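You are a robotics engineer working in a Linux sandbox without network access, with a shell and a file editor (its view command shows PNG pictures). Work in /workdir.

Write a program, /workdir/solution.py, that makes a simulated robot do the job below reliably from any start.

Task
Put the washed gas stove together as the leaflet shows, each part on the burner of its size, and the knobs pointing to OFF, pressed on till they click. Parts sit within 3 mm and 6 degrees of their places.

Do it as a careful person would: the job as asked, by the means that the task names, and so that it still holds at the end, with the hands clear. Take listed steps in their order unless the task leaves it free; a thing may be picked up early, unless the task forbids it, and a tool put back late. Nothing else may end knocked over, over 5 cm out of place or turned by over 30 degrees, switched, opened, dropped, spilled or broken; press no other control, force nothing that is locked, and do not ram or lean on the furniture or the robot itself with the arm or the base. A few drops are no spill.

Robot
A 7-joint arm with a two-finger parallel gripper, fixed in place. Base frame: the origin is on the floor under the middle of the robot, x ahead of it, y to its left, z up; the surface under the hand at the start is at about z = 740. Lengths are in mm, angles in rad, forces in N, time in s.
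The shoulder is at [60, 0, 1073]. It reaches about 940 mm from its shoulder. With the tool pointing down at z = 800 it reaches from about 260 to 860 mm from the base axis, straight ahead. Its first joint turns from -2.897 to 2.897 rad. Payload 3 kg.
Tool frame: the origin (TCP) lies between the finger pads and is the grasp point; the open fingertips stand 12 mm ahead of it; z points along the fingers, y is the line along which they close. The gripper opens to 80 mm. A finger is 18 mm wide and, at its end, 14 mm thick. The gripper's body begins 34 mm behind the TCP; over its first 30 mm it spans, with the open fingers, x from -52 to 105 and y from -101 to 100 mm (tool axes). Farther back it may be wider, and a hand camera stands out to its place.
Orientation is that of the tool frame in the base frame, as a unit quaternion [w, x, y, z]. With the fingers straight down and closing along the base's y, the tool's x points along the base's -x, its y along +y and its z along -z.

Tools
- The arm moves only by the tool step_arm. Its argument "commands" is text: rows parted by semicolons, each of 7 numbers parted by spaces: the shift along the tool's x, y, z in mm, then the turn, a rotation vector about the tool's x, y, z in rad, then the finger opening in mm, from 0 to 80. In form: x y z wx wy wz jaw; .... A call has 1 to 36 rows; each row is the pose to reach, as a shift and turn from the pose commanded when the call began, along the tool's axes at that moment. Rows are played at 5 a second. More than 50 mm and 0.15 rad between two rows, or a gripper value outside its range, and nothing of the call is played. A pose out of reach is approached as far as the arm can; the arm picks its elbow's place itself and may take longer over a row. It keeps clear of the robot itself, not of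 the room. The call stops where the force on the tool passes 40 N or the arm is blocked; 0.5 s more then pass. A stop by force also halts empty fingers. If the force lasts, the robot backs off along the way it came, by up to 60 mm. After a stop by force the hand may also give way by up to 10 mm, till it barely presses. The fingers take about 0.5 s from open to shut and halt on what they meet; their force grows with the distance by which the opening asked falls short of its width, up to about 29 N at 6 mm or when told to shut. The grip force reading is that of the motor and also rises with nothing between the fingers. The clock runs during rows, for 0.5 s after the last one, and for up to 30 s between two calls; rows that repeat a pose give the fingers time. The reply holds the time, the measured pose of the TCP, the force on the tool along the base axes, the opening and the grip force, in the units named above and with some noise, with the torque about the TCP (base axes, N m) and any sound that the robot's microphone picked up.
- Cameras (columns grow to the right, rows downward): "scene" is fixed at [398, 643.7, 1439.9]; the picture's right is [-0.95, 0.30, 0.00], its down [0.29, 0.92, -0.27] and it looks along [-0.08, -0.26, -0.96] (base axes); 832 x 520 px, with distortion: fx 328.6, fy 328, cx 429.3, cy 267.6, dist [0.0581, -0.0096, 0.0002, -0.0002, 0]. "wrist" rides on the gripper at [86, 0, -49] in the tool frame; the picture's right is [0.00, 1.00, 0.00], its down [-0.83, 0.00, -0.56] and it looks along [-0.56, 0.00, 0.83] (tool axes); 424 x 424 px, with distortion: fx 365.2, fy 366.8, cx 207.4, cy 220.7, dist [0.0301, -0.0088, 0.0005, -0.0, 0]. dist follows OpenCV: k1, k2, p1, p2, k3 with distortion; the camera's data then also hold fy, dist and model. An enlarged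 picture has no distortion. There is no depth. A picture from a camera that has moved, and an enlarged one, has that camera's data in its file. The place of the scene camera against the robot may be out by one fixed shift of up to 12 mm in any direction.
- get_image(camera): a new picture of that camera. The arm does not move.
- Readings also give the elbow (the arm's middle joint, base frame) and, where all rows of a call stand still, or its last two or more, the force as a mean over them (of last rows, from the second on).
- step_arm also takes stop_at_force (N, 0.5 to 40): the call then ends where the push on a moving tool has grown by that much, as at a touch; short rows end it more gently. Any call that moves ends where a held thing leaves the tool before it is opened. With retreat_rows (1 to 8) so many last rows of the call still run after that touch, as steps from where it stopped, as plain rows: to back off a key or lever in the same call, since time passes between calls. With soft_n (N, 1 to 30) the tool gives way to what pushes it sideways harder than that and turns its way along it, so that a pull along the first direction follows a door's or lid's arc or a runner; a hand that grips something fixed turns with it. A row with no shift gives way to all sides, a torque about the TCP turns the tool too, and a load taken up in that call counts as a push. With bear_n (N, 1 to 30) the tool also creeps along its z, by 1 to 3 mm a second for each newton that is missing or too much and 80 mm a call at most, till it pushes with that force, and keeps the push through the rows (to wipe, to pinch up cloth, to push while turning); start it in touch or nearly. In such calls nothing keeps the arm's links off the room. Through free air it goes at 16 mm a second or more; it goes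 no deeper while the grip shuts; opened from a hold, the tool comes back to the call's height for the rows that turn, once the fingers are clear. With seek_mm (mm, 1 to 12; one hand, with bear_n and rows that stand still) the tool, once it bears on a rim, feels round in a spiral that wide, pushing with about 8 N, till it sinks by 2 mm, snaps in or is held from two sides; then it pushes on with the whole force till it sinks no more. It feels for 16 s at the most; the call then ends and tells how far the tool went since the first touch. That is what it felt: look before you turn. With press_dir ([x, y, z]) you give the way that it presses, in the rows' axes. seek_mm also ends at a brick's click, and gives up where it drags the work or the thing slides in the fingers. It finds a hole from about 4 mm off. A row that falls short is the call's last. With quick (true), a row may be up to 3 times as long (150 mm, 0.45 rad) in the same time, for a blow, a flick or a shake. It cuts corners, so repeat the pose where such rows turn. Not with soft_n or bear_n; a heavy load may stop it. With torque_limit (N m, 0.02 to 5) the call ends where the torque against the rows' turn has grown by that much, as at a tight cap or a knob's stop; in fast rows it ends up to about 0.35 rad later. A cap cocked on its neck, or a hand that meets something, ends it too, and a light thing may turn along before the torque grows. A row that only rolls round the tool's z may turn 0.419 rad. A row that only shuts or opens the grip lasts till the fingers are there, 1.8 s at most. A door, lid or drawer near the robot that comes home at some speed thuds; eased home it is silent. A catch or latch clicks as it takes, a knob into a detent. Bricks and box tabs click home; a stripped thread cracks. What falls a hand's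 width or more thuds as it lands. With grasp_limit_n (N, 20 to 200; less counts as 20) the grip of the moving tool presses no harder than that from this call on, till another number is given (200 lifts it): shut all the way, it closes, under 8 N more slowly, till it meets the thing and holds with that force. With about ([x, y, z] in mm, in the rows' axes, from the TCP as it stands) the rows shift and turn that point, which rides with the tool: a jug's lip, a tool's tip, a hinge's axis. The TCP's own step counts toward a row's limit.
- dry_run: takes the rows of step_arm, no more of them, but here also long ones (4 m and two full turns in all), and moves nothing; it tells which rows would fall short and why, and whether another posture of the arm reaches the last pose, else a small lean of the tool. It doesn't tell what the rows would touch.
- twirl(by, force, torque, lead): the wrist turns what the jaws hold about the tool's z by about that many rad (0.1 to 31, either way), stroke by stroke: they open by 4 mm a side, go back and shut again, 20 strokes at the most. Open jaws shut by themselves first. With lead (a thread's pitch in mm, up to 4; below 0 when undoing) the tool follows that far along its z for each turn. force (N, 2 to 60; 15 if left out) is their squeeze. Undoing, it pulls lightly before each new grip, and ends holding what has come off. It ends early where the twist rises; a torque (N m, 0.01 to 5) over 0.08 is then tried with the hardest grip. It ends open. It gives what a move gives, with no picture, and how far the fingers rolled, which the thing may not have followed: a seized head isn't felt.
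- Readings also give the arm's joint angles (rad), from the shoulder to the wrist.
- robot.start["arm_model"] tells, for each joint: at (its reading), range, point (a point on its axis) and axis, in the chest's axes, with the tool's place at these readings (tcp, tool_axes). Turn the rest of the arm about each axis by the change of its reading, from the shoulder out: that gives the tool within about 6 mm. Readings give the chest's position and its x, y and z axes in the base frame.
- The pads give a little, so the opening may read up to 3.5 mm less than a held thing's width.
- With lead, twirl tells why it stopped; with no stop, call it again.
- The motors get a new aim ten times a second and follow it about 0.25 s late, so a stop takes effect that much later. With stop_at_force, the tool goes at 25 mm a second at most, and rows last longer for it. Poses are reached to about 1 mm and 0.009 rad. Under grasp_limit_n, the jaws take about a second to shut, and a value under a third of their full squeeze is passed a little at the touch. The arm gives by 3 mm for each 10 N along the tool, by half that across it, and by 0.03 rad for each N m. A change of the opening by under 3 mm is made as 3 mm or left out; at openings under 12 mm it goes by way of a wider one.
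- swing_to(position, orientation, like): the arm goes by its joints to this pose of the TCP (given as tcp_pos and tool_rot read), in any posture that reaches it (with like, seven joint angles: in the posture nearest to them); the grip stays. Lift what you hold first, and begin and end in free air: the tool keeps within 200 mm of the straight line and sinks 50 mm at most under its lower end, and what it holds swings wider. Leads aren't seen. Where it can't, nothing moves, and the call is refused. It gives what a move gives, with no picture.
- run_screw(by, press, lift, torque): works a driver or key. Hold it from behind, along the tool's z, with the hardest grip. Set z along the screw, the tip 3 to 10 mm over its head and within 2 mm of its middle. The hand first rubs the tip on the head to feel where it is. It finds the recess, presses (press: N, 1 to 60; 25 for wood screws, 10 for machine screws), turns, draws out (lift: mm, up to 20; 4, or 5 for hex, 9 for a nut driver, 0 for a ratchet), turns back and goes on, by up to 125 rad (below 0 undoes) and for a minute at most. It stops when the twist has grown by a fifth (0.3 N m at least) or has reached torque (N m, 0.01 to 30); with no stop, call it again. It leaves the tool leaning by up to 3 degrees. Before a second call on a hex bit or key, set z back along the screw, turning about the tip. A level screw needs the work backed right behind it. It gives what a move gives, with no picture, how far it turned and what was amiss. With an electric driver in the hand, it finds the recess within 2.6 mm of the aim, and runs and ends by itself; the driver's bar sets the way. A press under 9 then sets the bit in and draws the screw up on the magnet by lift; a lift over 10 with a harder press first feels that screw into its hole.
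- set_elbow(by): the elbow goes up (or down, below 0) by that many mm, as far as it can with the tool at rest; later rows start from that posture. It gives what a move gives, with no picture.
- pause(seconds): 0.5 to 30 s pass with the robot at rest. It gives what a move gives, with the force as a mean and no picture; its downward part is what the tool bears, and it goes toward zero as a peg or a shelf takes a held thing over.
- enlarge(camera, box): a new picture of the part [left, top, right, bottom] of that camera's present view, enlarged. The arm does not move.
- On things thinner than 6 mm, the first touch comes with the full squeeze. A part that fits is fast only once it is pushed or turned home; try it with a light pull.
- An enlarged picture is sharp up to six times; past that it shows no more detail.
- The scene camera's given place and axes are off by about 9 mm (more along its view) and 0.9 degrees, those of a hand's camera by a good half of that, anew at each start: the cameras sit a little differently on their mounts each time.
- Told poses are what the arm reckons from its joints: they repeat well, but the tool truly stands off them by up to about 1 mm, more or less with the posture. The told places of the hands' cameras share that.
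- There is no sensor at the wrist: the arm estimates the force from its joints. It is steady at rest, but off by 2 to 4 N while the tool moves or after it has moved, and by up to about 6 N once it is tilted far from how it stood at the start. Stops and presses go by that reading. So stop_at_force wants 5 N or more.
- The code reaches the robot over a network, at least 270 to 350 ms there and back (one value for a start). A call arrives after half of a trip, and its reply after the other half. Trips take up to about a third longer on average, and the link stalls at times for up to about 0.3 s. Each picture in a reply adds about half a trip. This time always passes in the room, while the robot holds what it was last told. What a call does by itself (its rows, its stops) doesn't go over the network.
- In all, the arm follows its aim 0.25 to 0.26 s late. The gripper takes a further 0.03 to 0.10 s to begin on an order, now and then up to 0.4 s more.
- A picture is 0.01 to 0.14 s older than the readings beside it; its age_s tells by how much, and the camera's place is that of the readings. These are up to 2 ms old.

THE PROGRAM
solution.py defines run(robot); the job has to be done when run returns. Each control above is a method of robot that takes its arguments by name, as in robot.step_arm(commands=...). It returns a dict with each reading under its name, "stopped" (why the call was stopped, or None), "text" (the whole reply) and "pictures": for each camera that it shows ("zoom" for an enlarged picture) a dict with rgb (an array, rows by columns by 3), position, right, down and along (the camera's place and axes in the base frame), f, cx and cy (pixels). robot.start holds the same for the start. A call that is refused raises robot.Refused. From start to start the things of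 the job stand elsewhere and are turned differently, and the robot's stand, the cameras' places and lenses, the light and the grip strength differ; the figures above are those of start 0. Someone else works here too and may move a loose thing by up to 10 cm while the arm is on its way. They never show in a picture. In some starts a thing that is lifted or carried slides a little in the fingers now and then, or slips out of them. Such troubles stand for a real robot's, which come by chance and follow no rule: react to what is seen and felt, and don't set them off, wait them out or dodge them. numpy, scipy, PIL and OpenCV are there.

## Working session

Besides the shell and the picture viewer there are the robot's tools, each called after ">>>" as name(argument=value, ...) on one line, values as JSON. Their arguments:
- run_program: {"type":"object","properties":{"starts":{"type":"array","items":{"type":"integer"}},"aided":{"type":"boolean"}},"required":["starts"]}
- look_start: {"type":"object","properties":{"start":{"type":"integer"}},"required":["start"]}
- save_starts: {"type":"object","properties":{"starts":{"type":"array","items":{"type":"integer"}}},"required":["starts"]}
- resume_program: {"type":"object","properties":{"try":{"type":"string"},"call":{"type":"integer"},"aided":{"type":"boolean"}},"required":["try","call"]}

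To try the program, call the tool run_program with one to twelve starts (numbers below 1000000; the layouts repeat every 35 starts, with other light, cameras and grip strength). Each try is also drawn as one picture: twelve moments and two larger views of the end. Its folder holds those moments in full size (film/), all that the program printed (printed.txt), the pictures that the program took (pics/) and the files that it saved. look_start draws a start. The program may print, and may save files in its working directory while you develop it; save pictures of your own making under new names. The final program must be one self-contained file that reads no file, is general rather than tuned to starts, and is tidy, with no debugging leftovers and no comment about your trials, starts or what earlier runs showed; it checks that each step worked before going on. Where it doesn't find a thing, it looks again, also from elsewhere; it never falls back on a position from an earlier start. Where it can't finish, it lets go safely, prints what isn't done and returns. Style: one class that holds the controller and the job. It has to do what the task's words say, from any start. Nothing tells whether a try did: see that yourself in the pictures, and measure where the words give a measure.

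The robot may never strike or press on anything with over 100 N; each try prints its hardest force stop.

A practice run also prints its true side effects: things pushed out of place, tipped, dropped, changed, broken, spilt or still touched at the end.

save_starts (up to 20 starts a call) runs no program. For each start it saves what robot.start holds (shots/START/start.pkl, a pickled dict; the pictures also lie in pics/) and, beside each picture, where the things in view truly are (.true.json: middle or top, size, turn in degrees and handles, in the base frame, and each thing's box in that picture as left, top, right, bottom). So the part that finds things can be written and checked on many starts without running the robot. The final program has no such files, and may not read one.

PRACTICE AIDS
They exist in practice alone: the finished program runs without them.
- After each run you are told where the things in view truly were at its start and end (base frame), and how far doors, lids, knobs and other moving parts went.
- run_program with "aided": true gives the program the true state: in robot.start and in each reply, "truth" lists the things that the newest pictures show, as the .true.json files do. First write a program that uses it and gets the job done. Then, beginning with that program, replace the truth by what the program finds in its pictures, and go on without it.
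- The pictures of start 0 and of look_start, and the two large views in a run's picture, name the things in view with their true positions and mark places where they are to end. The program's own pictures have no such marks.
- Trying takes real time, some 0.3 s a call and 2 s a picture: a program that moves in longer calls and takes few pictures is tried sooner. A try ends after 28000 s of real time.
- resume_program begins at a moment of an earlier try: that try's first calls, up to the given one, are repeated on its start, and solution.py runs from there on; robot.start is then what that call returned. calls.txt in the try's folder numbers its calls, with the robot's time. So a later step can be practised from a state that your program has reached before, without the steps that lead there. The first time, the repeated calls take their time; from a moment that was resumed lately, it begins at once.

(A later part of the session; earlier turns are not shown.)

```bash
cd /workdir && cat src/head.py src/c_motion.py
```

```text
"""Puts the washed gas stove together: dishes, crowns, caps, pan supports, then the knobs.

Everything is found with the wrist camera, which is first calibrated on the red flame marks of
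the stove. Parts are located by fitting their shapes to the edges in the pictures: where they
lie, in the fingers, and once more on their seats. Grips and paths are checked against a height
map of the surroundings and against the reach of the arm.

Poses are 4 x 4 matrices in the base frame, lengths in mm. The stove's frame has its origin on
the top plate under the middle burner, x to the right and y to the back. A part's frame has its
origin under the middle of the part and z up; a knob points along its y.
"""
from contextlib import suppress
from itertools import cycle, product
from types import SimpleNamespace

import cv2
import numpy as np
from scipy.ndimage import maximum_filter
from scipy.optimize import least_squares
from scipy.spatial.transform import Rotation

COUNTER_Z = 740.0
STOVE_HEIGHT = 66.0
BOARD_HEIGHT = 8.0
BURNERS = {"large": -170.0, "small": 0.0, "medium": 170.0}
SOCKET_RADIUS = {"large": 28.0, "small": 18.0, "medium": 23.0}
STEM_Y = -130.0
FLAME_MARKS = np.array([[x + dx, y, 0.5] for x in BURNERS.values()
                        for dx, y in ((-29.5, -131.0), (-21.0, -155.8))])
SHOULDER = np.array([60.0, 0.0, 1073.0])
DOWN = np.diag([-1.0, 1.0, -1.0, 1.0])
MAP_CORNER, MAP_CELL, MAP_SIZE = np.array([-500.0, -1100.0]), 2.0, (1150, 900)
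# Room kept round things, how far under the top of the boards the fingertips may go, and the cost of it.
MARGINS = ((15, 0, 0.0), (10, 0, 0.6), (6, 0, 2.0), (4, 2, 5.0), (2, BOARD_HEIGHT, 12.0))
OUTLINE, CREASE, GROOVE, PAINT = 1, 2, 3, 4
KINDS = ("drip dish", "burner crown", "burner cap", "pan support", "knob")
SIZED = KINDS[:3]
MIDDLE = dict(zip(KINDS, (6.0, 13.0, 9.0, 10.0, 13.0)))
SEAT_LEVEL = dict(zip(KINDS, (0.0, 10.0, 24.0, 0.0, 3.0)))
ENGAGEMENT = dict(zip(KINDS, (18.0, 8.0, 6.0, 12.0, 12.0)))
WAIST = {"burner crown": 14.0, "burner cap": 8.75, "knob": 7.5}
# How a knob can lie other than upright: its tilt, the direction of that, and its turn about its own axis.
KNOB_RESTS = [*product([180], range(0, 180, 45), [0]), *product([134], range(0, 360, 15), [0]),
              *product([90], range(0, 360, 30), range(0, 360, 45))]
YAWS = {"knob": range(0, 360, 30), "pan support": range(0, 90, 10)}
# The slants that are searched for a stray part: a number of steps, and their direction.
LEANS = [(0, 0), *((steps, towards) for steps in (1, 2, 3) for towards in range(0, 360, 60 // steps))]
LOOKALIKES = {"drip dish": ["pan support"], "pan support": [], **dict.fromkeys(WAIST, list(WAIST))}
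# How far a part may be off a guessed pose, along and about the base's axes.
LYING_FLAT, LYING_ASKEW = (15, 15, 4, 0.04, 0.04, 0.3), (15, 15, 8, 0.4, 0.4, 0.4)
LEANING = (20, 20, 20, 0.4, 0.4, 0.4)
GOOD_FIT = 0.6
STAND_OFF = 70.0
MOST_TWIST = 0.6
DEG = np.pi / 180
# Rings round the axis of the wrist's bend: across the forearm, along it, and along that axis.
WRIST_HOUSING = np.array([(radius * np.cos(angle), radius * np.sin(angle) - back, out)
                          for radius, back, out in ((50, 0, -45), (52, 0, -15), (52, 0, 20), (52, 0, 55), (50, 0, 80),
                                                    (48, 0, 100), (45, 0, 115), (30, 0, 130), (35, 70, 115))
                          for angle in np.arange(0, 360, 12) * DEG])


def shift(x=0.0, y=0.0, z=0.0):
    pose = np.eye(4)
    pose[:3, 3] = x, y, z
    return pose


def turn(x=0.0, y=0.0, z=0.0):
    pose = np.eye(4)
    pose[:3, :3] = cv2.Rodrigues(np.array([x, y, z], float))[0]
    return pose


def nudge(change):
    return shift(*change[:3]) @ turn(*change[3:6])


def difference(start, end):
    """The shift and rotation vector that lead from one pose to the other, in the first's axes."""
    step = np.linalg.inv(start) @ end
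    return np.r_[step[:3, 3], Rotation.from_matrix(step[:3, :3]).as_rotvec()]


def apply(pose, points):
    return np.asarray(points, float) @ pose[:3, :3].T + pose[:3, 3]


def unit(vectors):
    return vectors / (np.linalg.norm(vectors, axis=-1, keepdims=True) + 1e-12)


def wrap(angle):
    return (angle + np.pi) % (2 * np.pi) - np.pi


def block(xs, ys, zs):
    return np.array(list(product(xs, ys, zs)), float)


def circle(radius, z, angles):
    return np.c_[radius * np.cos(angles), radius * np.sin(angles), np.full(len(angles), z)]


class StoveAssembler:
    """Holds the controller and the job."""

    def __init__(self, robot):
        self.robot = robot
        self.note(robot.start)
        self.aim = self.tool.copy()
        self.jaw = float(np.clip(self.width, 0, 80))
        self.mount = np.linalg.inv(self.tool) @ self.told_camera(robot.start["pictures"]["wrist"])
        self.camera_error = np.zeros(6)
        self.last_view = None
        self.stove = None
        self.leaflet = None
        self.leaflet_half_width = 270
        self.parts = [SimpleNamespace(kind=kind, size=size if kind in SIZED else None, pose=None, burner=None,
                                      in_hand=None, strayed=False, failures=0, tried=[])
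                      for kind in KINDS for size in BURNERS]
        self.held = None
        self.hold = None
        self.vacated = []
        self.shapes = {}
        self.hand_clouds = {}

    # ------------------------------------------------------------------ moving

    def note(self, reply):
        w, x, y, z = reply["tool_rot"]
        self.tool = shift(*reply["tcp_pos"])
        self.tool[:3, :3] = Rotation.from_quat([x, y, z, w]).as_matrix()
        self.width = reply["width"]
        self.reply = reply

    def play(self, poses, pressing=False, **options):
        """Moves through the poses, one to a row; tells whether the last one was reached."""
        for first in range(0, len(poses), 36):
            rows = poses[first:first + 36]
            commands = "; ".join(" ".join(f"{v:.4f}" for v in (*difference(self.aim, pose), self.jaw))
                                 for pose in rows)
            self.note(self.robot.step_arm(commands=commands, **options))
            if self.reply["stopped"] or "out of reach" in self.reply["text"]:
                self.aim = self.tool.copy()
                return False
            # The robot keeps its own commanded pose; this copy is drawn gently to the readings.
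            far = np.linalg.norm(rows[-1][:3, 3] - self.aim[:3, 3]) > 100
            gain = 0.0 if pressing else 0.6 if far else 0.2
            self.aim = rows[-1] @ nudge(gain * difference(rows[-1], self.tool))
        return True

    @staticmethod
    def heading(pose):
        """Splits a tool pose into the yaw that the last joint can take and the remaining lean."""
        azimuth = np.arctan2(pose[1, 3], pose[0, 3] - SHOULDER[0])
        yaw = np.arctan2(-pose[1, 0] - pose[0, 1], pose[1, 1] - pose[0, 0])
        yaw = azimuth + 0.78 + wrap(yaw - azimuth - 0.78)
        return yaw, difference(turn(z=yaw) @ DOWN, pose)[3:]

    def line(self, start, end, step=30.0, eased=True, swing=0.11):
        """Poses along a straight line, at most a step apart, that keeps away from the shoulder."""
        (yaw0, lean0), (yaw1, lean1) = self.heading(start), self.heading(end)
        track = np.linspace(start[:3, 3], end[:3, 3], 41)
        away = track[:, :2] - SHOULDER[:2]
        radii = np.linalg.norm(away, axis=1, keepdims=True)
        track[:, :2] += unit(away) * np.maximum(0.0, min(380.0, *radii[[0, -1], 0]) - radii)
        lengths = np.r_[0, np.cumsum(np.linalg.norm(np.diff(track, axis=0), axis=1) + 1e-9)]
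        span = max(lengths[-1] / step, (abs(yaw1 - yaw0) + np.linalg.norm(lean1 - lean0)) / swing)
        speeds = np.ones(int(span) + (3 if eased else 1))
        if eased:
            speeds[[0, 1, -2, -1]] = 0.3, 0.7, 0.7, 0.3
        return [shift(*(np.interp(s * lengths[-1], lengths, axis) for axis in track.T))
                @ turn(z=(1 - s) * yaw0 + s * yaw1) @ DOWN @ turn(*((1 - s) * lean0 + s * lean1))
                for s in np.cumsum(speeds) / speeds.sum()]

    def glide(self, goal, step=30.0, **options):
        return self.play(self.line(self.aim, goal, step, step > 5) + [goal], **options)

    def route(self, start, goal, cloud, ground):
        """Up, across and down, no higher than the hand and its load need to clear everything.
        Where the direct way strains the arm, the hand stands upright on the way, if need be
        drawn in towards the shoulder."""
        middle = self.line(start, goal, np.inf, swing=np.inf)[1]
        upright = shift(*middle[:3, 3]) @ turn(z=self.heading(middle)[0]) @ DOWN
        away = (middle[:3, 3] - SHOULDER) * [1, 1, 0]
        drawn_in = shift(*unit(away) * min(0.0, 580 - np.linalg.norm(away))) @ upright
        routes = []
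        for stops in ([start, goal], [start, upright, goal], [start, drawn_in, goal]):
            level = -np.inf
            for pose in [start] + [p for a, b in zip(stops, stops[1:]) for p in self.line(a, b, 15.0)]:
                points = np.vstack([apply(pose, cloud), self.wrist_cloud(pose)])
                level = max(level, pose[2, 3] + np.max(self.height_at(ground, points) - points[:, 2]) + 14)
            corners = [start, *(shift(z=max(0.0, level - pose[2, 3])) @ pose for pose in stops), goal]
            poses = [pose for a, b in zip(corners, corners[1:]) if np.abs(a - b).max() > 1e-3
                     for pose in self.line(a, b, 28.0 if self.held else 42.0)] + [goal]
            routes.append((np.isinf(self.strain(np.array(poses))).sum(), poses))
            if not routes[-1][0]:
                break
        return min(routes, key=lambda route: route[0])[1]

    def untwist(self, cloud, ground):
        """Takes out the twist that the upper arm gathers on long ways, before that runs the first
        joint to its end."""
        if abs(self.reply["joint angles"][2]) > MOST_TWIST:
            self.note(self.robot.set_elbow(by=150))
        if abs(self.reply["joint angles"][2]) > MOST_TWIST:
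            points = apply(self.aim, cloud) + circle(25, 0, np.arange(6) * np.pi / 3)[:, None]
            rise = max(0.0, np.max(self.height_at(ground, points) - points[..., 2]) + 60)
            if rise == 0 or self.glide(shift(z=rise) @ self.aim):
                _, lift, twist, elbow, _, bend, roll = self.reply["joint angles"]
                x, y, _ = self.tool[:3, 3] - 207 * self.tool[:3, 2] - SHOULDER
                posture = [float(np.arctan2(y, x)), float(lift * np.cos(twist)), 0.0, elbow, 0.0, bend, roll]
                with suppress(self.robot.Refused):
                    self.note(self.robot.swing_to(position=self.reply["tcp_pos"], orientation=self.reply["tool_rot"],
                                                  like=posture))
                    self.aim = self.tool.copy()

    def travel(self, goal):
        """Goes to a pose over everything in the way; tells whether it got there with its load."""
        cloud = np.vstack(self.hand_cloud(max(self.width, self.jaw)))
        if self.held:
            cloud = np.vstack([cloud, apply(self.held.in_hand, self.shape(self.held).corners)])
        ground = self.height_maps(self.held)[0]
        for _ in range(3):
            self.untwist(cloud, ground)
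            self.play(self.route(self.aim, goal, cloud, ground))
            if self.reply["stopped"]:
                return False
            if self.reply["elbow"][2] < SHOULDER[2] + 20:
                self.note(self.robot.set_elbow(by=150))
            if np.all(np.abs(difference(self.tool, goal)) < np.repeat([3, 0.04], 3)):
                return True
        return False

    def grip(self, opening, rows):
        self.jaw = float(opening)
        self.play([self.aim] * rows, pressing=True)

    # ------------------------------------------------------------------ reach and clearance

    @staticmethod
    def arm_at(poses):
        """For tool poses, with the elbow up: the wrist's place from the shoulder, the direction in
        which the last joint stands off from it, and that of the forearm."""
        along = poses[:, :3, 2]
        flange = poses[:, :3, 3] - 207 * along - SHOULDER
        forearm = unit(flange * [1, 1, 0]) - [0, 0, 0.5]
        for _ in range(4):
            offset = unit(forearm - along * np.sum(forearm * along, 1, keepdims=True))
            wrist = flange - 88 * offset
            span = np.linalg.norm(wrist, axis=1)
            slope = (np.arcsin(wrist[:, 2] / span) - 0.2116
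                     - np.arccos(np.clip((span ** 2 + 47624) / (785.6 * span), -1, 1)))[:, None]
            forearm = unit(wrist * [1, 1, 0]) * np.cos(slope) + [0, 0, 1] * np.sin(slope)
        return wrist, offset, forearm

    def strain(self, poses):
        """How near each tool pose takes the arm to its limits; infinite beyond them."""
        along, facing = poses[:, :3, 2], -poses[:, :3, 0]
        wrist, offset, forearm = self.arm_at(poses)
        span, level = np.linalg.norm(wrist, axis=1), unit(np.cross([0, 0, 1], wrist))
        twist = np.arctan2(np.abs(np.sum(level * along, 1)), np.sum(np.cross(level, forearm) * along, 1))
        bend = np.arccos(np.clip(np.sum(forearm * along, 1), -1, 1))
        roll = np.arctan2(np.sum(np.cross(offset, facing) * along, 1), np.sum(offset * facing, 1))
        slack = np.array([(709 - span) / 25, (span - 213) / 30, (bend - 0.22) / 0.3, (2.7 - bend) / 0.4,
                          (1.3 - twist) / 0.6, (2.72 - np.abs(wrap(roll + 0.785))) / 0.4,
                          (1085 - poses[:, 2, 3]) / 5])
        return np.where(slack.min(0) < 0, np.inf, 3 * np.sum(np.clip(1 - slack, 0, 1) ** 2, 0))

    def wrist_cloud(self, pose):
        """Points on the forearm's end, which bulges to one side and hangs low at a long reach."""
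        wrist, offset, forearm = (vectors[0] for vectors in self.arm_at(pose[None]))
        side = np.cross(offset, pose[:3, 2])
        return SHOULDER + wrist + WRIST_HOUSING @ np.array([np.cross(forearm, side), forearm, side])

    @staticmethod
    def finger_blocks(opening):
        half = opening / 2
        return [np.vstack([block((-10, 10), (side * half, side * (half + thick)), [z])
                           for z, thick in ((12, 14), (-34, 26))]) for side in (-1, 1)]

    def hand_cloud(self, opening):
        """Points on the fingers, and on the rest of the hand, in the tool's frame."""
        def skin(corners, spacing):
            edges = corners[[1, 2, 4]] - corners[0]
            counts = np.ceil(np.linalg.norm(edges, axis=1) / spacing).astype(int) + 1
            grid = block(*(np.linspace(0, 1, n) for n in counts[::-1]))
            grid = grid[((grid == 0) | (grid == 1)).any(1)]
            weights = np.prod(np.where(block(*[(0, 1)] * 3)[None], grid[:, None], 1 - grid[:, None]), 2)
            return weights @ corners

        opening = round(opening)
        if opening not in self.hand_clouds:
            body = [skin(block(*box), spacing) for *box, spacing in (
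                ((-20, 20), (-102, 102), (-34, -55), 7), ((-28, 28), (-102, 102), (-55, -105), 12),
                ((-53, -20), (-18, 18), (-48, -88), 8), ((74, 106), (-18, 18), (-43, -85), 8),
                ((20, 76), (-16, 16), (-62, -100), 10))]
            body += [circle(radius, z, np.arange(0, 360, 15) * DEG)
                     for radius, z in ((50, -110), (60, -140), (65, -180), (80, -220), (90, -270))]
            self.hand_clouds[opening] = (np.vstack([skin(c, 5) for c in self.finger_blocks(opening)]),
                                         np.vstack(body))
        return self.hand_clouds[opening]

    def fixtures(self):
        """Convex blocks for the stove, the leaflet and the fitted back of the counter."""
        if self.stove is None:
            return [block((-500, 1300), (-1100, 1200), [COUNTER_Z + 160])]
        blocks = [block((-262, 262), (-172, 102), [0]), block((195, 215), (100, 122), [-25]),
                  block((-900, 900), (480, 900), [500]), block((470, 900), (275, 480), [220])]
        for size, x in BURNERS.items():
            blocks += [circle(radius, z, np.arange(0, 360, 20) * DEG) + [x, y, 0]
                       for radius, y, z in ((SOCKET_RADIUS[size], 0, 18), (3, STEM_Y, 15))]
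        sides = -self.leaflet_half_width, self.leaflet_half_width
        return ([apply(self.stove, corners) for corners in blocks]
                + [apply(self.leaflet, block(sides, (y, 240), [min(2.1 * (y + 6), 280)])) for y in range(0, 138, 6)])

    def height_maps(self, without=None):
        """The top of everything but one part, widened by each of the margins."""
        blocks = self.fixtures() + [apply(part.pose, piece) for part in self.parts
                                    if part is not without and part.pose is not None
                                    for piece in self.shape(part).pieces]
        heights = np.zeros(MAP_SIZE, np.float32)
        for corners in sorted(blocks, key=lambda corners: corners[:, 2].max()):
            self.fill(heights, (corners[:, :2] - MAP_CORNER) / MAP_CELL, corners[:, 2].max())
        discs = (cv2.getStructuringElement(cv2.MORPH_ELLIPSE, (2 * int(margin / MAP_CELL) + 1,) * 2)
                 for margin, _, _ in MARGINS)
        return [cv2.max(cv2.dilate(heights, disc), float(self.board_level() - depth))
                for disc, (_, depth, _) in zip(discs, MARGINS)]

    def board_level(self):
        return BOARD_HEIGHT + (COUNTER_Z if self.stove is None else self.stove[2, 3] - STOVE_HEIGHT)

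    @staticmethod
    def fill(canvas, corners, value):
        hull = cv2.convexHull(np.rint(np.clip(corners, -4000, 4000) * 16).astype(np.int32))
        cv2.fillConvexPoly(canvas, hull, float(value), shift=4)

    @staticmethod
    def height_at(heights, points):
        cell = np.rint((points[..., :2] - MAP_CORNER) / MAP_CELL).astype(int)
        return heights[cell[..., 1].clip(0, MAP_SIZE[0] - 1), cell[..., 0].clip(0, MAP_SIZE[1] - 1)]

    def crowding(self, pose, opening, maps):
        """How near the hand and the wrist come to other things on the way down to a pose. The
        wrist, whose posture the arm chooses itself, is given more room."""
        fingers, body = (apply(pose, points) for points in self.hand_cloud(opening))
        wrist = self.wrist_cloud(pose)
        gaps = [np.min(wrist[:, 2] - self.height_at(heights, wrist)) for heights in maps]
        for heights, gap, (margin, _, cost) in zip(maps, gaps, MARGINS):
            under_body = np.maximum(self.height_at(heights, body), self.board_level())
            if (gap > 16 and np.all(fingers[:, 2] > self.height_at(heights, fingers) - 0.3)
                    and np.all(body[:, 2] > under_body + 1.5 + 0.6 * margin)):
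                return cost + max(0.0, 32 - gaps[0]) / 6
        return np.inf

    def cheapest(self, poses, costs, opening, maps):
        """Of tool poses with their own costs, the best one that is in reach and clear of things."""
        costs = np.asarray(costs) + self.strain(np.array(poses))
        best, lowest = None, np.inf
        for i in np.argsort(costs):
            if costs[i] >= lowest:
                break
            cost = costs[i] + self.crowding(poses[i], opening, maps)
            if cost < lowest:
                best, lowest = i, cost
        return best, lowest
```

```bash
cd /workdir && cat src/c_job.py
```

```text
    # ------------------------------------------------------------------ choosing grips

    def grips(self, part, for_pressing, finely):
        """Ways to hold a part: the tool's pose in the part's frame, the opening, the width that
        the fingers should then read, and a cost."""
        across, around = 2 * self.radius(part), range(0, 360, 5 if finely else 15)
        pitches = range(-66, 67, 3) if finely else (0, -10, 10, -20, 20, -28, 28, -36, 36, -44, 44)
        frame = np.eye(4)
        # Each hold: yaws, the pinched point, the roll, the level of the fingertips, the width, a cost.
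        if self.overturned(part, part.pose):
            waist, axis = apply(part.pose, [0, 0, WAIST[part.kind]]), part.pose[:3, 2]
            frame = np.linalg.inv(part.pose) @ shift(*waist) @ turn(z=np.arctan2(axis[1], axis[0]))
            floor = max(self.lowest(part, part.pose), self.height_at(self.height_maps(part)[-1], waist))
            holds = [(around if axis[2] < -0.99 else (0, 180), (0, 0, 0), 0, max(floor + 0.5 - waist[2], -depth),
                      across, cost) for depth, cost in ((10, 0), (4, 3))]
        elif part.kind == "drip dish":
            holds = [(around, (0, -61 * side, 8.5), -9 * side, 4.6, 0, 0) for side in (-1, 1)]
        elif part.kind == "burner crown":
            holds = [(around, (0, 0, 14), 0, 4, across, 0), (around, (0, 0, 14), 0, 10, across, 2)]
        elif part.kind == "burner cap":
            holds = [(around, (0, 0, 9), 0, 4, across, 0), (around, (0, 0, 9), 0, 7, across, 3)]
        elif part.kind == "pan support":
            holds = [(range(45, 360, 90), (43 * side, 0, 49), 0, 40, 6, 0.3 * (side > 0)) for side in (-1, 1)]
        else:
            holds = [((90, 270), (0, 0, 21), 0, 16.5, 11, 0)]
            if for_pressing:
                pitches = 0, -6, 6
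            else:
                holds += [(around, (0, 0, 9), 0, 3, across, 1), (around, (0, 0, 12), 0, 9.5, across, 3)]
        grips = []
        for (yaws, pinch, roll, tips, width, cost), pitch in product(holds, pitches):
            sin, cos = np.sin(pitch * DEG), np.cos(pitch * DEG)
            x = 10 * np.clip(sin, -0.5, 0.5)
            z = 12 - (pinch[2] - tips - abs(10 - abs(x)) * abs(sin)) / cos
            hold = shift(*pinch) @ DOWN @ turn(x=roll * DEG) @ turn(y=-pitch * DEG) @ shift(-x, 0, -z)
            grips += [SimpleNamespace(pose=frame @ turn(z=yaw * DEG) @ hold, opening=min(width + 14, 80),
                                      width=width, cost=cost + (pitch / 20) ** 2) for yaw in yaws]
        return grips

    def plan(self, part, goals, for_pressing=False):
        """The best grip with which the part can be taken and also be put at one of the goals."""
        if not goals:
            return None
        maps = self.height_maps(part)
        plan = self.best_grip(part, self.grips(part, for_pressing, False), goals, maps)
        if plan.cost > 12 and not for_pressing:
            finer = self.best_grip(part, self.grips(part, for_pressing, True), goals, maps)
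            plan = min(plan, finer, key=lambda option: option.cost)
        return plan if np.isfinite(plan.cost) else None

    def best_grip(self, part, grips, goals, maps):
        """Weighs grips by reach and room at both ends. Those that were tried in vain count as worse."""
        picks = np.array([part.pose @ grip.pose for grip in grips])
        costs = (np.array([grip.cost for grip in grips]) + self.strain(picks)
                 + 0.5 * self.strain(picks @ shift(z=-STAND_OFF))
                 + (picks[:, 2, 1] / 0.25) ** 2 + (1 - picks[:, 2, 2] ** 2) * 3)
        for old in part.tried:
            costs += 1.5 * ((np.linalg.norm((picks - old)[:, :3, 3], axis=1) < 12)
                            & (np.abs(picks[:, :3, 1] @ old[:3, 1]) > 0.95))
        best = SimpleNamespace(cost=np.inf)
        for i in np.argsort(costs):
            if costs[i] >= best.cost - 0.5:
                break
            cost = costs[i] + max(self.crowding(pose, grips[i].opening, maps)
                                  for pose in (picks[i], picks[i] @ shift(z=-STAND_OFF)))
            if cost < best.cost:
                goal, further = self.choose_goal(picks[i], grips[i].pose, grips[i].opening, goals, maps)
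                if cost + further < best.cost:
                    best = SimpleNamespace(grip=grips[i], goal=goal, cost=cost + further)
        return best

    def choose_goal(self, start, grip, opening, goals, maps):
        """Of the poses at which a part may end, the one best reached from a tool pose."""
        def raised(pose):
            return shift(z=max(0.0, self.stove[2, 3] + 70 - pose[2, 3])) @ pose

        tools = np.array(goals) @ grip
        slope = np.abs(tools[:, 2, 1])
        costs = np.where(slope < 0.2, 5 * slope + 0.5 * self.strain(tools @ shift(z=-STAND_OFF)), np.inf)
        for i in np.flatnonzero(np.isfinite(costs)):
            way = np.array(self.line(raised(start), raised(tools[i]), 120.0, eased=False, swing=0.4))
            costs[i] += 6 * np.isinf(self.strain(way)).mean() + 0.06 * len(way)
        best, cost = self.cheapest(tools, costs, opening, maps)
        return None if best is None else goals[best], cost

    def seat(self, part, burner):
        return self.stove @ shift(BURNERS[burner], STEM_Y * (part.kind == "knob"), SEAT_LEVEL[part.kind])

    def seats(self, part, burner):
        step = {"pan support": 90, "knob": 360}.get(part.kind, 15)
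        return [self.seat(part, burner) @ turn(z=yaw * DEG) for yaw in range(0, 360, step)]

    @staticmethod
    def misplacement(part, pose, goal):
        """How far a pose is from a goal: aside and above in mm, tipped and turned in degrees."""
        local = np.linalg.inv(goal) @ pose
        yaw = np.arctan2(local[1, 0] - local[0, 1], local[0, 0] + local[1, 1])
        turned = {"pan support": wrap(4 * yaw) / 4, "knob": yaw}.get(part.kind, 0.0)
        return np.hypot(*local[:2, 3]), local[2, 3], np.arccos(min(local[2, 2], 1)) / DEG, abs(turned) / DEG

    # ------------------------------------------------------------------ taking and putting

    def approach(self, part, goals, for_pressing):
        """Brings the open hand before a part, till a close look confirms the planned grip."""
        overturned = self.overturned(part, part.pose)
        for _ in range(6):
            plan = self.plan(part, goals, for_pressing)
            if plan is None or self.overturned(part, part.pose) != overturned:
                break
            self.jaw = plan.grip.opening
            if not self.travel(part.pose @ plan.grip.pose @ shift(z=-STAND_OFF)):
                part.tried.append(part.pose @ plan.grip.pose)
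            view = self.look()
            pose, quality = self.locate(part, part.pose, [view])
            if quality < GOOD_FIT or not (part.strayed or self.looks_right(part, pose, [view])):
                self.look_for(part, part.pose[:3, 3])
                continue
            found = self.true_dish(part, pose, view) if part.kind == "drip dish" else part
            found.pose = pose
            if found is not part:
                self.look_for(part, pose[:3, 3])
                continue
            target = pose @ plan.grip.pose
            if (np.all(np.abs(difference(self.tool @ shift(z=STAND_OFF), target)) < np.repeat([8, 0.12], 3))
                    and np.isfinite(self.crowding(target, self.jaw, self.height_maps(part)))):
                return plan
        return None

    def take(self, part, goals, for_pressing=False):
        """Grips a part and lifts it. If it is held, returns the goal that suits the grip."""
        plan = self.approach(part, goals, for_pressing)
        if plan is None:
            return None
        target = part.pose @ plan.grip.pose
        part.tried.append(target)
        if not (self.glide(target @ shift(z=-26), 12) and self.still_there(part) and self.creep(target)):
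            self.glide(self.aim @ shift(z=-STAND_OFF), 12)
            return None
        self.grip(0, 5)
        self.hold = SimpleNamespace(grip=plan.grip, origin=part.pose)
        if not self.fingers_full():
            self.let_go()
            return None
        self.held, part.in_hand, part.burner = part, np.linalg.inv(self.tool) @ part.pose, None
        if abs(part.pose[2, 3] - self.board_level()) < 2.5 and part.pose[2, 2] > np.cos(3 * DEG):
            self.vacated.append(shift(*part.pose[:2, 3], self.board_level()))
        start = self.aim
        self.play(self.line(start, shift(z=12) @ start, 3) + self.line(shift(z=12) @ start, shift(z=37) @ start, 8))
        return plan.goal if self.check_load() else None

    def still_there(self, part):
        """A last look before the fingers go round a part."""
        view = self.look()
        free = self.clear_of_others(view, part, part.pose)
        pose, quality = self.fit(part, part.pose, [view], [free], (4, 4, 3, 0.06, 0.06, 0.05), True)
        return quality > 0.52 and np.linalg.norm((pose - part.pose)[:3, 3]) < 4

    def creep(self, goal):
        """A slow move that gives up at a touch that the hand feels twice, or the arm once."""
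        return self.glide(goal, 1.0, stop_at_force=8) or (
            "leant" not in self.reply["text"] and self.glide(goal, 1.0, stop_at_force=9))

    def fingers_full(self):
        return abs(self.width - self.hold.grip.width) < 4.5

    def let_go(self):
        self.held = None
        self.grip(self.hold.grip.opening, 3)
        start = self.aim
        self.play(self.line(start, start @ shift(z=-20), 4)
                  + self.line(start @ shift(z=-20), start @ shift(z=-STAND_OFF), 20))

    def fit_in_hand(self, part, view):
        """The held part's pose and how well it fits. It may have slid in the fingers, and a wide
        one, which is held off its middle, may have drooped."""
        spread = (3, 3, 3, 0.02, 0.02, 0.02) if part.kind == "knob" else (4, 4, 3, 0.06, 0.06, 0.05)
        droops = [(0, -0.085), (0, 0.085), (-0.1, 0), (0.1, 0), (0, -0.17), (0, 0.17)] * (self.radius(part) > 50)
        sinks = [shift(*depth * unit(self.tool[2, :3] * [-1, 0, -1])) for depth in (3.5, 6, 9, 12, 15)]
        stages = ([np.eye(4)], sinks + [turn(*axis) for axis in droops[:2]],
                  [shift(x) for x in (-12, -8, -4, 4, 8, 12)],
                  [shift(x, 0, z) @ turn(*axis) for x, z, axis in product((-6, 0, 6), (0, 4), [(0, 0), *droops])])
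        pose, quality = self.tool @ part.in_hand, -1.0
        for slides, margin, enough in zip(stages, (0.0, 0.03, 0.05, 0.05), (0.92, 0.82, 0.82, 0.82)):
            other = max((self.fit(part, self.tool @ slide @ part.in_hand, [view], [view.free], spread, True)
                         for slide in slides), key=lambda fit: fit[1])
            if other[1] > quality + margin:
                pose, quality = other
            if quality > enough:
                break
        return pose, quality

    def check_load(self):
        """Measures how the part sits in the fingers. If it is gone, it is searched for."""
        part = self.held
        if self.fingers_full():
            pose, quality = self.fit_in_hand(part, self.look())
            if quality > GOOD_FIT:
                part.in_hand = np.linalg.inv(self.tool) @ pose
            if quality > GOOD_FIT or self.hold.grip.width > 0:
                return True
        self.let_go()
        self.look_for(part, (self.tool @ shift(z=STAND_OFF) @ part.in_hand)[:3, 3])
        return False

    def carry(self, goal):
        """Brings the held part to a pose; tells whether it is there and still held."""
        for _ in range(2):
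            arrived = self.travel(goal @ np.linalg.inv(self.held.in_hand))
            if not self.check_load():
                break
            if arrived:
                return True
        return False

    def lower(self, goal, engagement):
        """Lowers the held part onto a goal till it is borne; returns how far above it stays."""
        part = self.held
        target = goal @ np.linalg.inv(part.in_hand)
        above, entry = shift(z=engagement + 6) @ target, shift(z=engagement + 3) @ target
        if self.play(self.line(self.aim, above, 1.5, False) + self.line(above, entry, 1.2, False) + [entry],
                     stop_at_force=12):
            self.aim[:2, 3] += 0.7 * (self.tool - self.aim)[:2, 3]
            self.play([entry] + self.line(entry, shift(z=-3) @ target, 0.8, False), stop_at_force=6)
        part.pose = self.tool @ part.in_hand
        return self.tool[2, 3] - target[2, 3]

    def put(self, goal, engagement):
        """Carries the held part to a goal and sets it down, trying a little to each side if it
        catches on the way in. Tells whether it rests there, still in the fingers."""
        part, hover = self.held, shift(z=engagement + 16) @ goal
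        if not self.carry(hover):
            return False
        for offset in (np.zeros(3), *circle(1.4, 0, np.arange(0, 360, 90) * DEG),
                       *circle(2.8, 0, np.arange(30, 360, 60) * DEG)):
            if part.kind == "knob":
                offset = offset + self.mark_offset(self.last_view)
            if self.lower(shift(*offset) @ goal, engagement) < max(engagement / 2, 4) or not engagement:
                return True
            self.glide(hover @ np.linalg.inv(part.in_hand), 6)
            if not self.check_load():
                break
        return False

    def put_back(self):
        """Returns a part that is still held to where it was taken, or else sets it straight down."""
        part = self.held
        if part and not self.put(self.hold.origin, 0) and self.held:
            self.glide(shift(z=self.board_level() - (self.tool @ part.in_hand)[2, 3]) @ self.aim, 1.0, stop_at_force=6)
            part.pose = self.tool @ part.in_hand
        if self.held:
            self.let_go()

    def press(self):
        """Pushes the held knob down its stem, a little at a time, till it clicks."""
        start = self.aim
        for _ in range(13):
            if self.heard_click() or not self.glide(shift(z=-1.5) @ self.aim, 0.55, pressing=True):
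                break
        clicked = self.heard_click()
        self.glide(shift(z=self.tool[2, 3] - start[2, 3] + 0.5) @ start, 2, pressing=True)
        return clicked

    def heard_click(self):
        return any(sound in line for line in self.reply["text"].splitlines() if "heard" in line
                   for sound in ("snap", "click"))

    def is_seated(self, part, burner, view, allowed):
        """Measures a part on its seat, if need be from a second side. One that is farther aside than
        allowed, or not down and straight, counts as loose again, as does all that rests on it."""
        seat = min(self.seats(part, burner), key=lambda seat: np.abs(seat - part.pose).max())
        views = [view]
        for again in (False, True):
            if again:
                views.append(self.look_at(seat[:3, 3], 110 + 1.5 * self.radius(part), 34, 75))
            pose, quality = self.locate(part, seat, views)
            aside, above, tipped, turned = self.misplacement(part, pose, seat)
            if quality > 0.55 and aside < allowed and abs(above) < 2.6 and tipped < 4.5 and turned < 4.5:
                part.pose, part.burner = seat, burner
                return True
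        part.pose, part.burner = pose, None
        for other in self.parts:
            if other.burner == burner and KINDS.index(part.kind) < KINDS.index(other.kind) < KINDS.index("knob"):
                other.burner = None
        return False

    def loose_parts(self, but=None):
        return [part for part in self.parts if not part.burner and part is not but]

    def blockers(self, part, burner):
        """The other loose parts that lie over a seat, the highest first."""
        seat = self.seat(part, burner)
        return sorted((other for other in self.loose_parts(part) if other.pose is not None
                       and other.pose[2, 3] > self.stove[2, 3] - 20
                       and np.linalg.norm((other.pose - seat)[:2, 3]) < self.radius(part) + self.radius(other)),
                      key=lambda other: -apply(other.pose, self.shape(other).corners)[:, 2].max())

    def is_covered(self, part):
        return part.pose is not None and any(
            other.pose is not None and other.pose[2, 3] > part.pose[2, 3] + 6
            and np.linalg.norm((other.pose - part.pose)[:2, 3]) < self.radius(part) + self.radius(other) - 4
            for other in self.loose_parts(part))

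    def clear_spots(self, part, on_plate):
        """Empty places on the front of the top plate, or else where parts lay before."""
        heights = self.height_maps(part)[0]
        spots = [self.stove @ shift(x, -120) for x in (-85, 85, 228)] if on_plate else self.vacated
        footprint = np.vstack([circle(share * self.radius(part), 0, np.arange(25)) for share in (0.3, 0.7, 1.0)])
        return [spot for spot in spots if self.height_at(heights, apply(spot, footprint)).max() < spot[2, 3] + 1]

    def free_spots(self, part):
        """Poses at which a part can wait for its turn."""
        knob = part.kind == "knob"
        return [spot @ turn(z=yaw * DEG) for spot in self.clear_spots(part, knob)
                for yaw in (range(-75, 136, 15) if knob else range(0, 360, 30))]

    def righting_poses(self, part, tilt):
        """Poses just over the top plate in which a part is tilted towards the front. A cap or crown,
        which would roll off on its side, is held so low that the stove's edge swings it round in
        the fingers on the way in."""
        lean, waist = turn(x=tilt * DEG), shift(z=-WAIST[part.kind])
        spins = [lean @ turn(z=spin * DEG) @ waist for spin in range(0, 360, 5)]
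        highest = np.inf if part.kind == "knob" else 15.5
        return [spot @ shift(z=min(2.5 - self.lowest(part, spin), highest)) @ spin
                for spot in self.clear_spots(part, True) for spin in spins]

    def turn_up(self, part):
        """Turns an overturned part, each time as far as a change of the hand's lean allows; tells
        whether it is upright in the end. Below the top plate, where room is tight, an easy grip comes first."""
        for _ in range(3):
            if not self.overturned(part, part.pose):
                break
            unturned = self.righting_poses(part, 180 if part.pose[2, 2] < -0.5 else 90)
            if self.plan(part, unturned) is None:
                self.make_room(part, unturned)
            options = (self.righting_poses(part, tilt) for tilt in (0, 25, 50, 90, 100, 110, 180)
                       if np.cos(min(tilt + 85, 180) * DEG) <= part.pose[2, 2])
            limit = 20 if part.pose[2, 3] > self.stove[2, 3] - 10 else 9
            goal = self.take(part, min(options, key=lambda goals: max(self.effort(part, goals), limit)))
            if goal is not None and self.carry(shift(*self.stove[:3, 1] * -80) @ goal):
                self.glide(goal @ np.linalg.inv(part.in_hand), 3)
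                self.let_go()
                part.pose = goal
            self.put_back()
            self.look_for(part, part.pose[:3, 3])
        return not self.overturned(part, part.pose)

    def set_aside(self, part):
        if self.overturned(part, part.pose):
            return self.turn_up(part)
        goal = self.take(part, self.free_spots(part))
        if goal is not None and self.put(goal, 0):
            self.let_go()
            return True
        self.put_back()
        return False

    def effort(self, part, goals, for_pressing=False):
        plan = self.plan(part, goals, for_pressing)
        return np.inf if plan is None else plan.cost

    def make_room(self, part, goals):
        """Sets aside a loose neighbour that leaves the hand no room at a part or at its goals."""
        others = [other for other in self.loose_parts(part)
                  if other.pose is not None and not self.overturned(other, other.pose)]
        for other in sorted(others, key=lambda other: min(np.linalg.norm((other.pose - pose)[:3, 3])
                                                          for pose in (part.pose, *goals[:1])))[:4]:
            lying, other.pose = other.pose, None
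            in_the_way = self.plan(part, goals) is not None
            other.pose = lying
            if in_the_way and self.set_aside(other):
                return

    def examine(self, part):
        """Measures a loose part from close by and from two sides, as a grip at the limit of reach or
        of room is a matter of millimetres."""
        views = [self.look_at(part.pose[:3, 3], 150 + self.radius(part), 30, yaw) for yaw in (-20, 70)]
        pose, quality = self.locate(part, part.pose, views)
        if quality > GOOD_FIT:
            part.pose = pose
        else:
            self.look_for(part, part.pose[:3, 3])

    def effort_later(self, knob):
        """What it will cost to take a knob once the burners are assembled."""
        others = self.parts[:-3]
        present = [part.pose for part in others]
        for part, burner in zip(others, cycle(BURNERS)):
            part.pose = self.seat(part, burner)
        effort = min(self.effort(knob, self.seats(knob, "small"), True), self.effort(knob, self.free_spots(knob)))
        for part, pose in zip(others, present):
            part.pose = pose
        return effort

    def rescue_knobs(self):
        """Sets aside at once any knob that the assembled burners would put out of reach."""
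        for knob in self.parts[-3:]:
            for _ in range(3):
                if knob.pose is None or self.effort_later(knob) <= 6:
                    break
                self.examine(knob)
                if self.effort(knob, self.free_spots(knob)) >= self.effort_later(knob) - 2 or self.set_aside(knob):
                    break

    def install(self, part, burner):
        """One try at taking a part and seating it; tells whether it worked."""
        knob, seats = part.kind == "knob", self.seats(part, burner)
        if part.pose is None:
            self.look_for(part, self.stove[:3, 3])
        if not (self.turn_up(part) and all(self.set_aside(other) for other in self.blockers(part, burner))):
            return False
        relayed = knob and self.effort(part, seats, True) > 7
        goals = self.free_spots(part) if relayed else seats
        if self.plan(part, goals) is None:
            self.examine(part)
            if self.plan(part, goals) is None:
                self.make_room(part, goals)
        if relayed and not self.set_aside(part) and self.plan(part, seats, True) is None:
            return False
        goal = self.take(part, seats, knob)
        if goal is None or not self.put(goal, ENGAGEMENT[part.kind]):
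            self.put_back()
            return False
        clicked = not knob or self.press()
        self.let_go()
        if self.is_seated(part, burner, self.look(), 2.0 if part.failures < 3 else 2.7) and not clicked:
            part.burner = None
        return part.burner is not None

    # ------------------------------------------------------------------ the job

    @staticmethod
    def name(part):
        return f"{part.size} {part.kind}" if part.size else part.kind

    def install_all(self, kinds):
        """Seats the loose parts kind by kind. One that lies under another, or gives trouble, waits
        behind the others of its kind."""
        while loose := [part for part in self.loose_parts() if part.kind in kinds]:
            part = min(loose, key=lambda part: (KINDS.index(part.kind), self.is_covered(part), part.failures,
                                                part.pose is None))
            if part.failures >= 7:
                raise RuntimeError(f"the {self.name(part)} could not be seated")
            taken = [other.burner for other in self.parts if other.kind == part.kind]
            burner = part.size or min((burner for burner in BURNERS if burner not in taken),
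                                      key=lambda burner: len(self.blockers(part, burner)))
            if not self.install(part, burner):
                part.failures += 1
                part.strayed = True
                self.identify([self.look_at(part.pose[:3, 3], 330, 22, 70 * (part.failures % 3) - 50)])

    def inspect(self):
        """Looks at each burner once more; tells whether all is still in place. Dishes and crowns are
        largely hidden by now, but the supports enclose the dishes and the caps rest on the crowns."""
        for burner in ("large", "medium", "small"):
            view = self.look_at(apply(self.stove, [BURNERS[burner], -50, 20]), 290, 20, 0)
            for part in self.parts:
                if part.burner == burner and part.kind not in ("drip dish", "burner crown"):
                    self.is_seated(part, burner, view, 2.9)
        return not self.loose_parts()

    def assemble(self):
        self.find_stove()
        self.calibrate()
        self.survey()
        self.rescue_knobs()
        self.install_all(SIZED)
        self.rescue_knobs()
        for _ in range(3):
            self.install_all(KINDS)
            if self.inspect():
                return

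    def run(self):
        """Does the job, ends with the hand empty and clear, and prints what is left undone."""
        for step in (self.assemble, self.put_back):
            try:
                step()
            except (RuntimeError, self.robot.Refused) as reason:
                print(f"Stopped: {reason}")
        self.glide(shift(z=max(0.0, COUNTER_Z + 240 - self.aim[2, 3])) @ self.aim)
        undone = [self.name(part) for part in self.loose_parts()]
        print(f"Not done: {', '.join(undone)}" if undone else "The stove is put together.")


def run(robot):
    StoveAssembler(robot).run()
```

```bash
cd /workdir && ls runs/064_start123 && sed -n 38,60p runs/064_start123/calls.txt | cut -c1-260; cat runs/064_start123/printed.txt | head -40 | cut -c1-200
```

```text
calls.txt
diag.txt
film
film.png
log.pkl
pics
printed.txt
solution.py
38 70.3 s get_image
39 73.0 s step_arm
40 73.2 s get_image
41 75.8 s step_arm
42 76.1 s get_image
43 79.0 s step_arm
44 79.3 s get_image
45 102.8 s step_arm
46 103.1 s get_image
47 106.4 s step_arm
48 106.7 s get_image
49 110.1 s step_arm
50 110.4 s get_image
51 115.7 s step_arm
52 116.0 s get_image
53 123.4 s step_arm
54 123.7 s get_image
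55 126.2 s step_arm
56 126.5 s get_image
57 132.9 s step_arm
58 135.1 s step_arm
59 138.5 s step_arm
60 138.8 s get_image
 Not done: knob examine x9, lookfor knob, aside x9, room knob x7, FAIL knob x7
 calls 358 pics 127 sim 956.7 cpu 78
```

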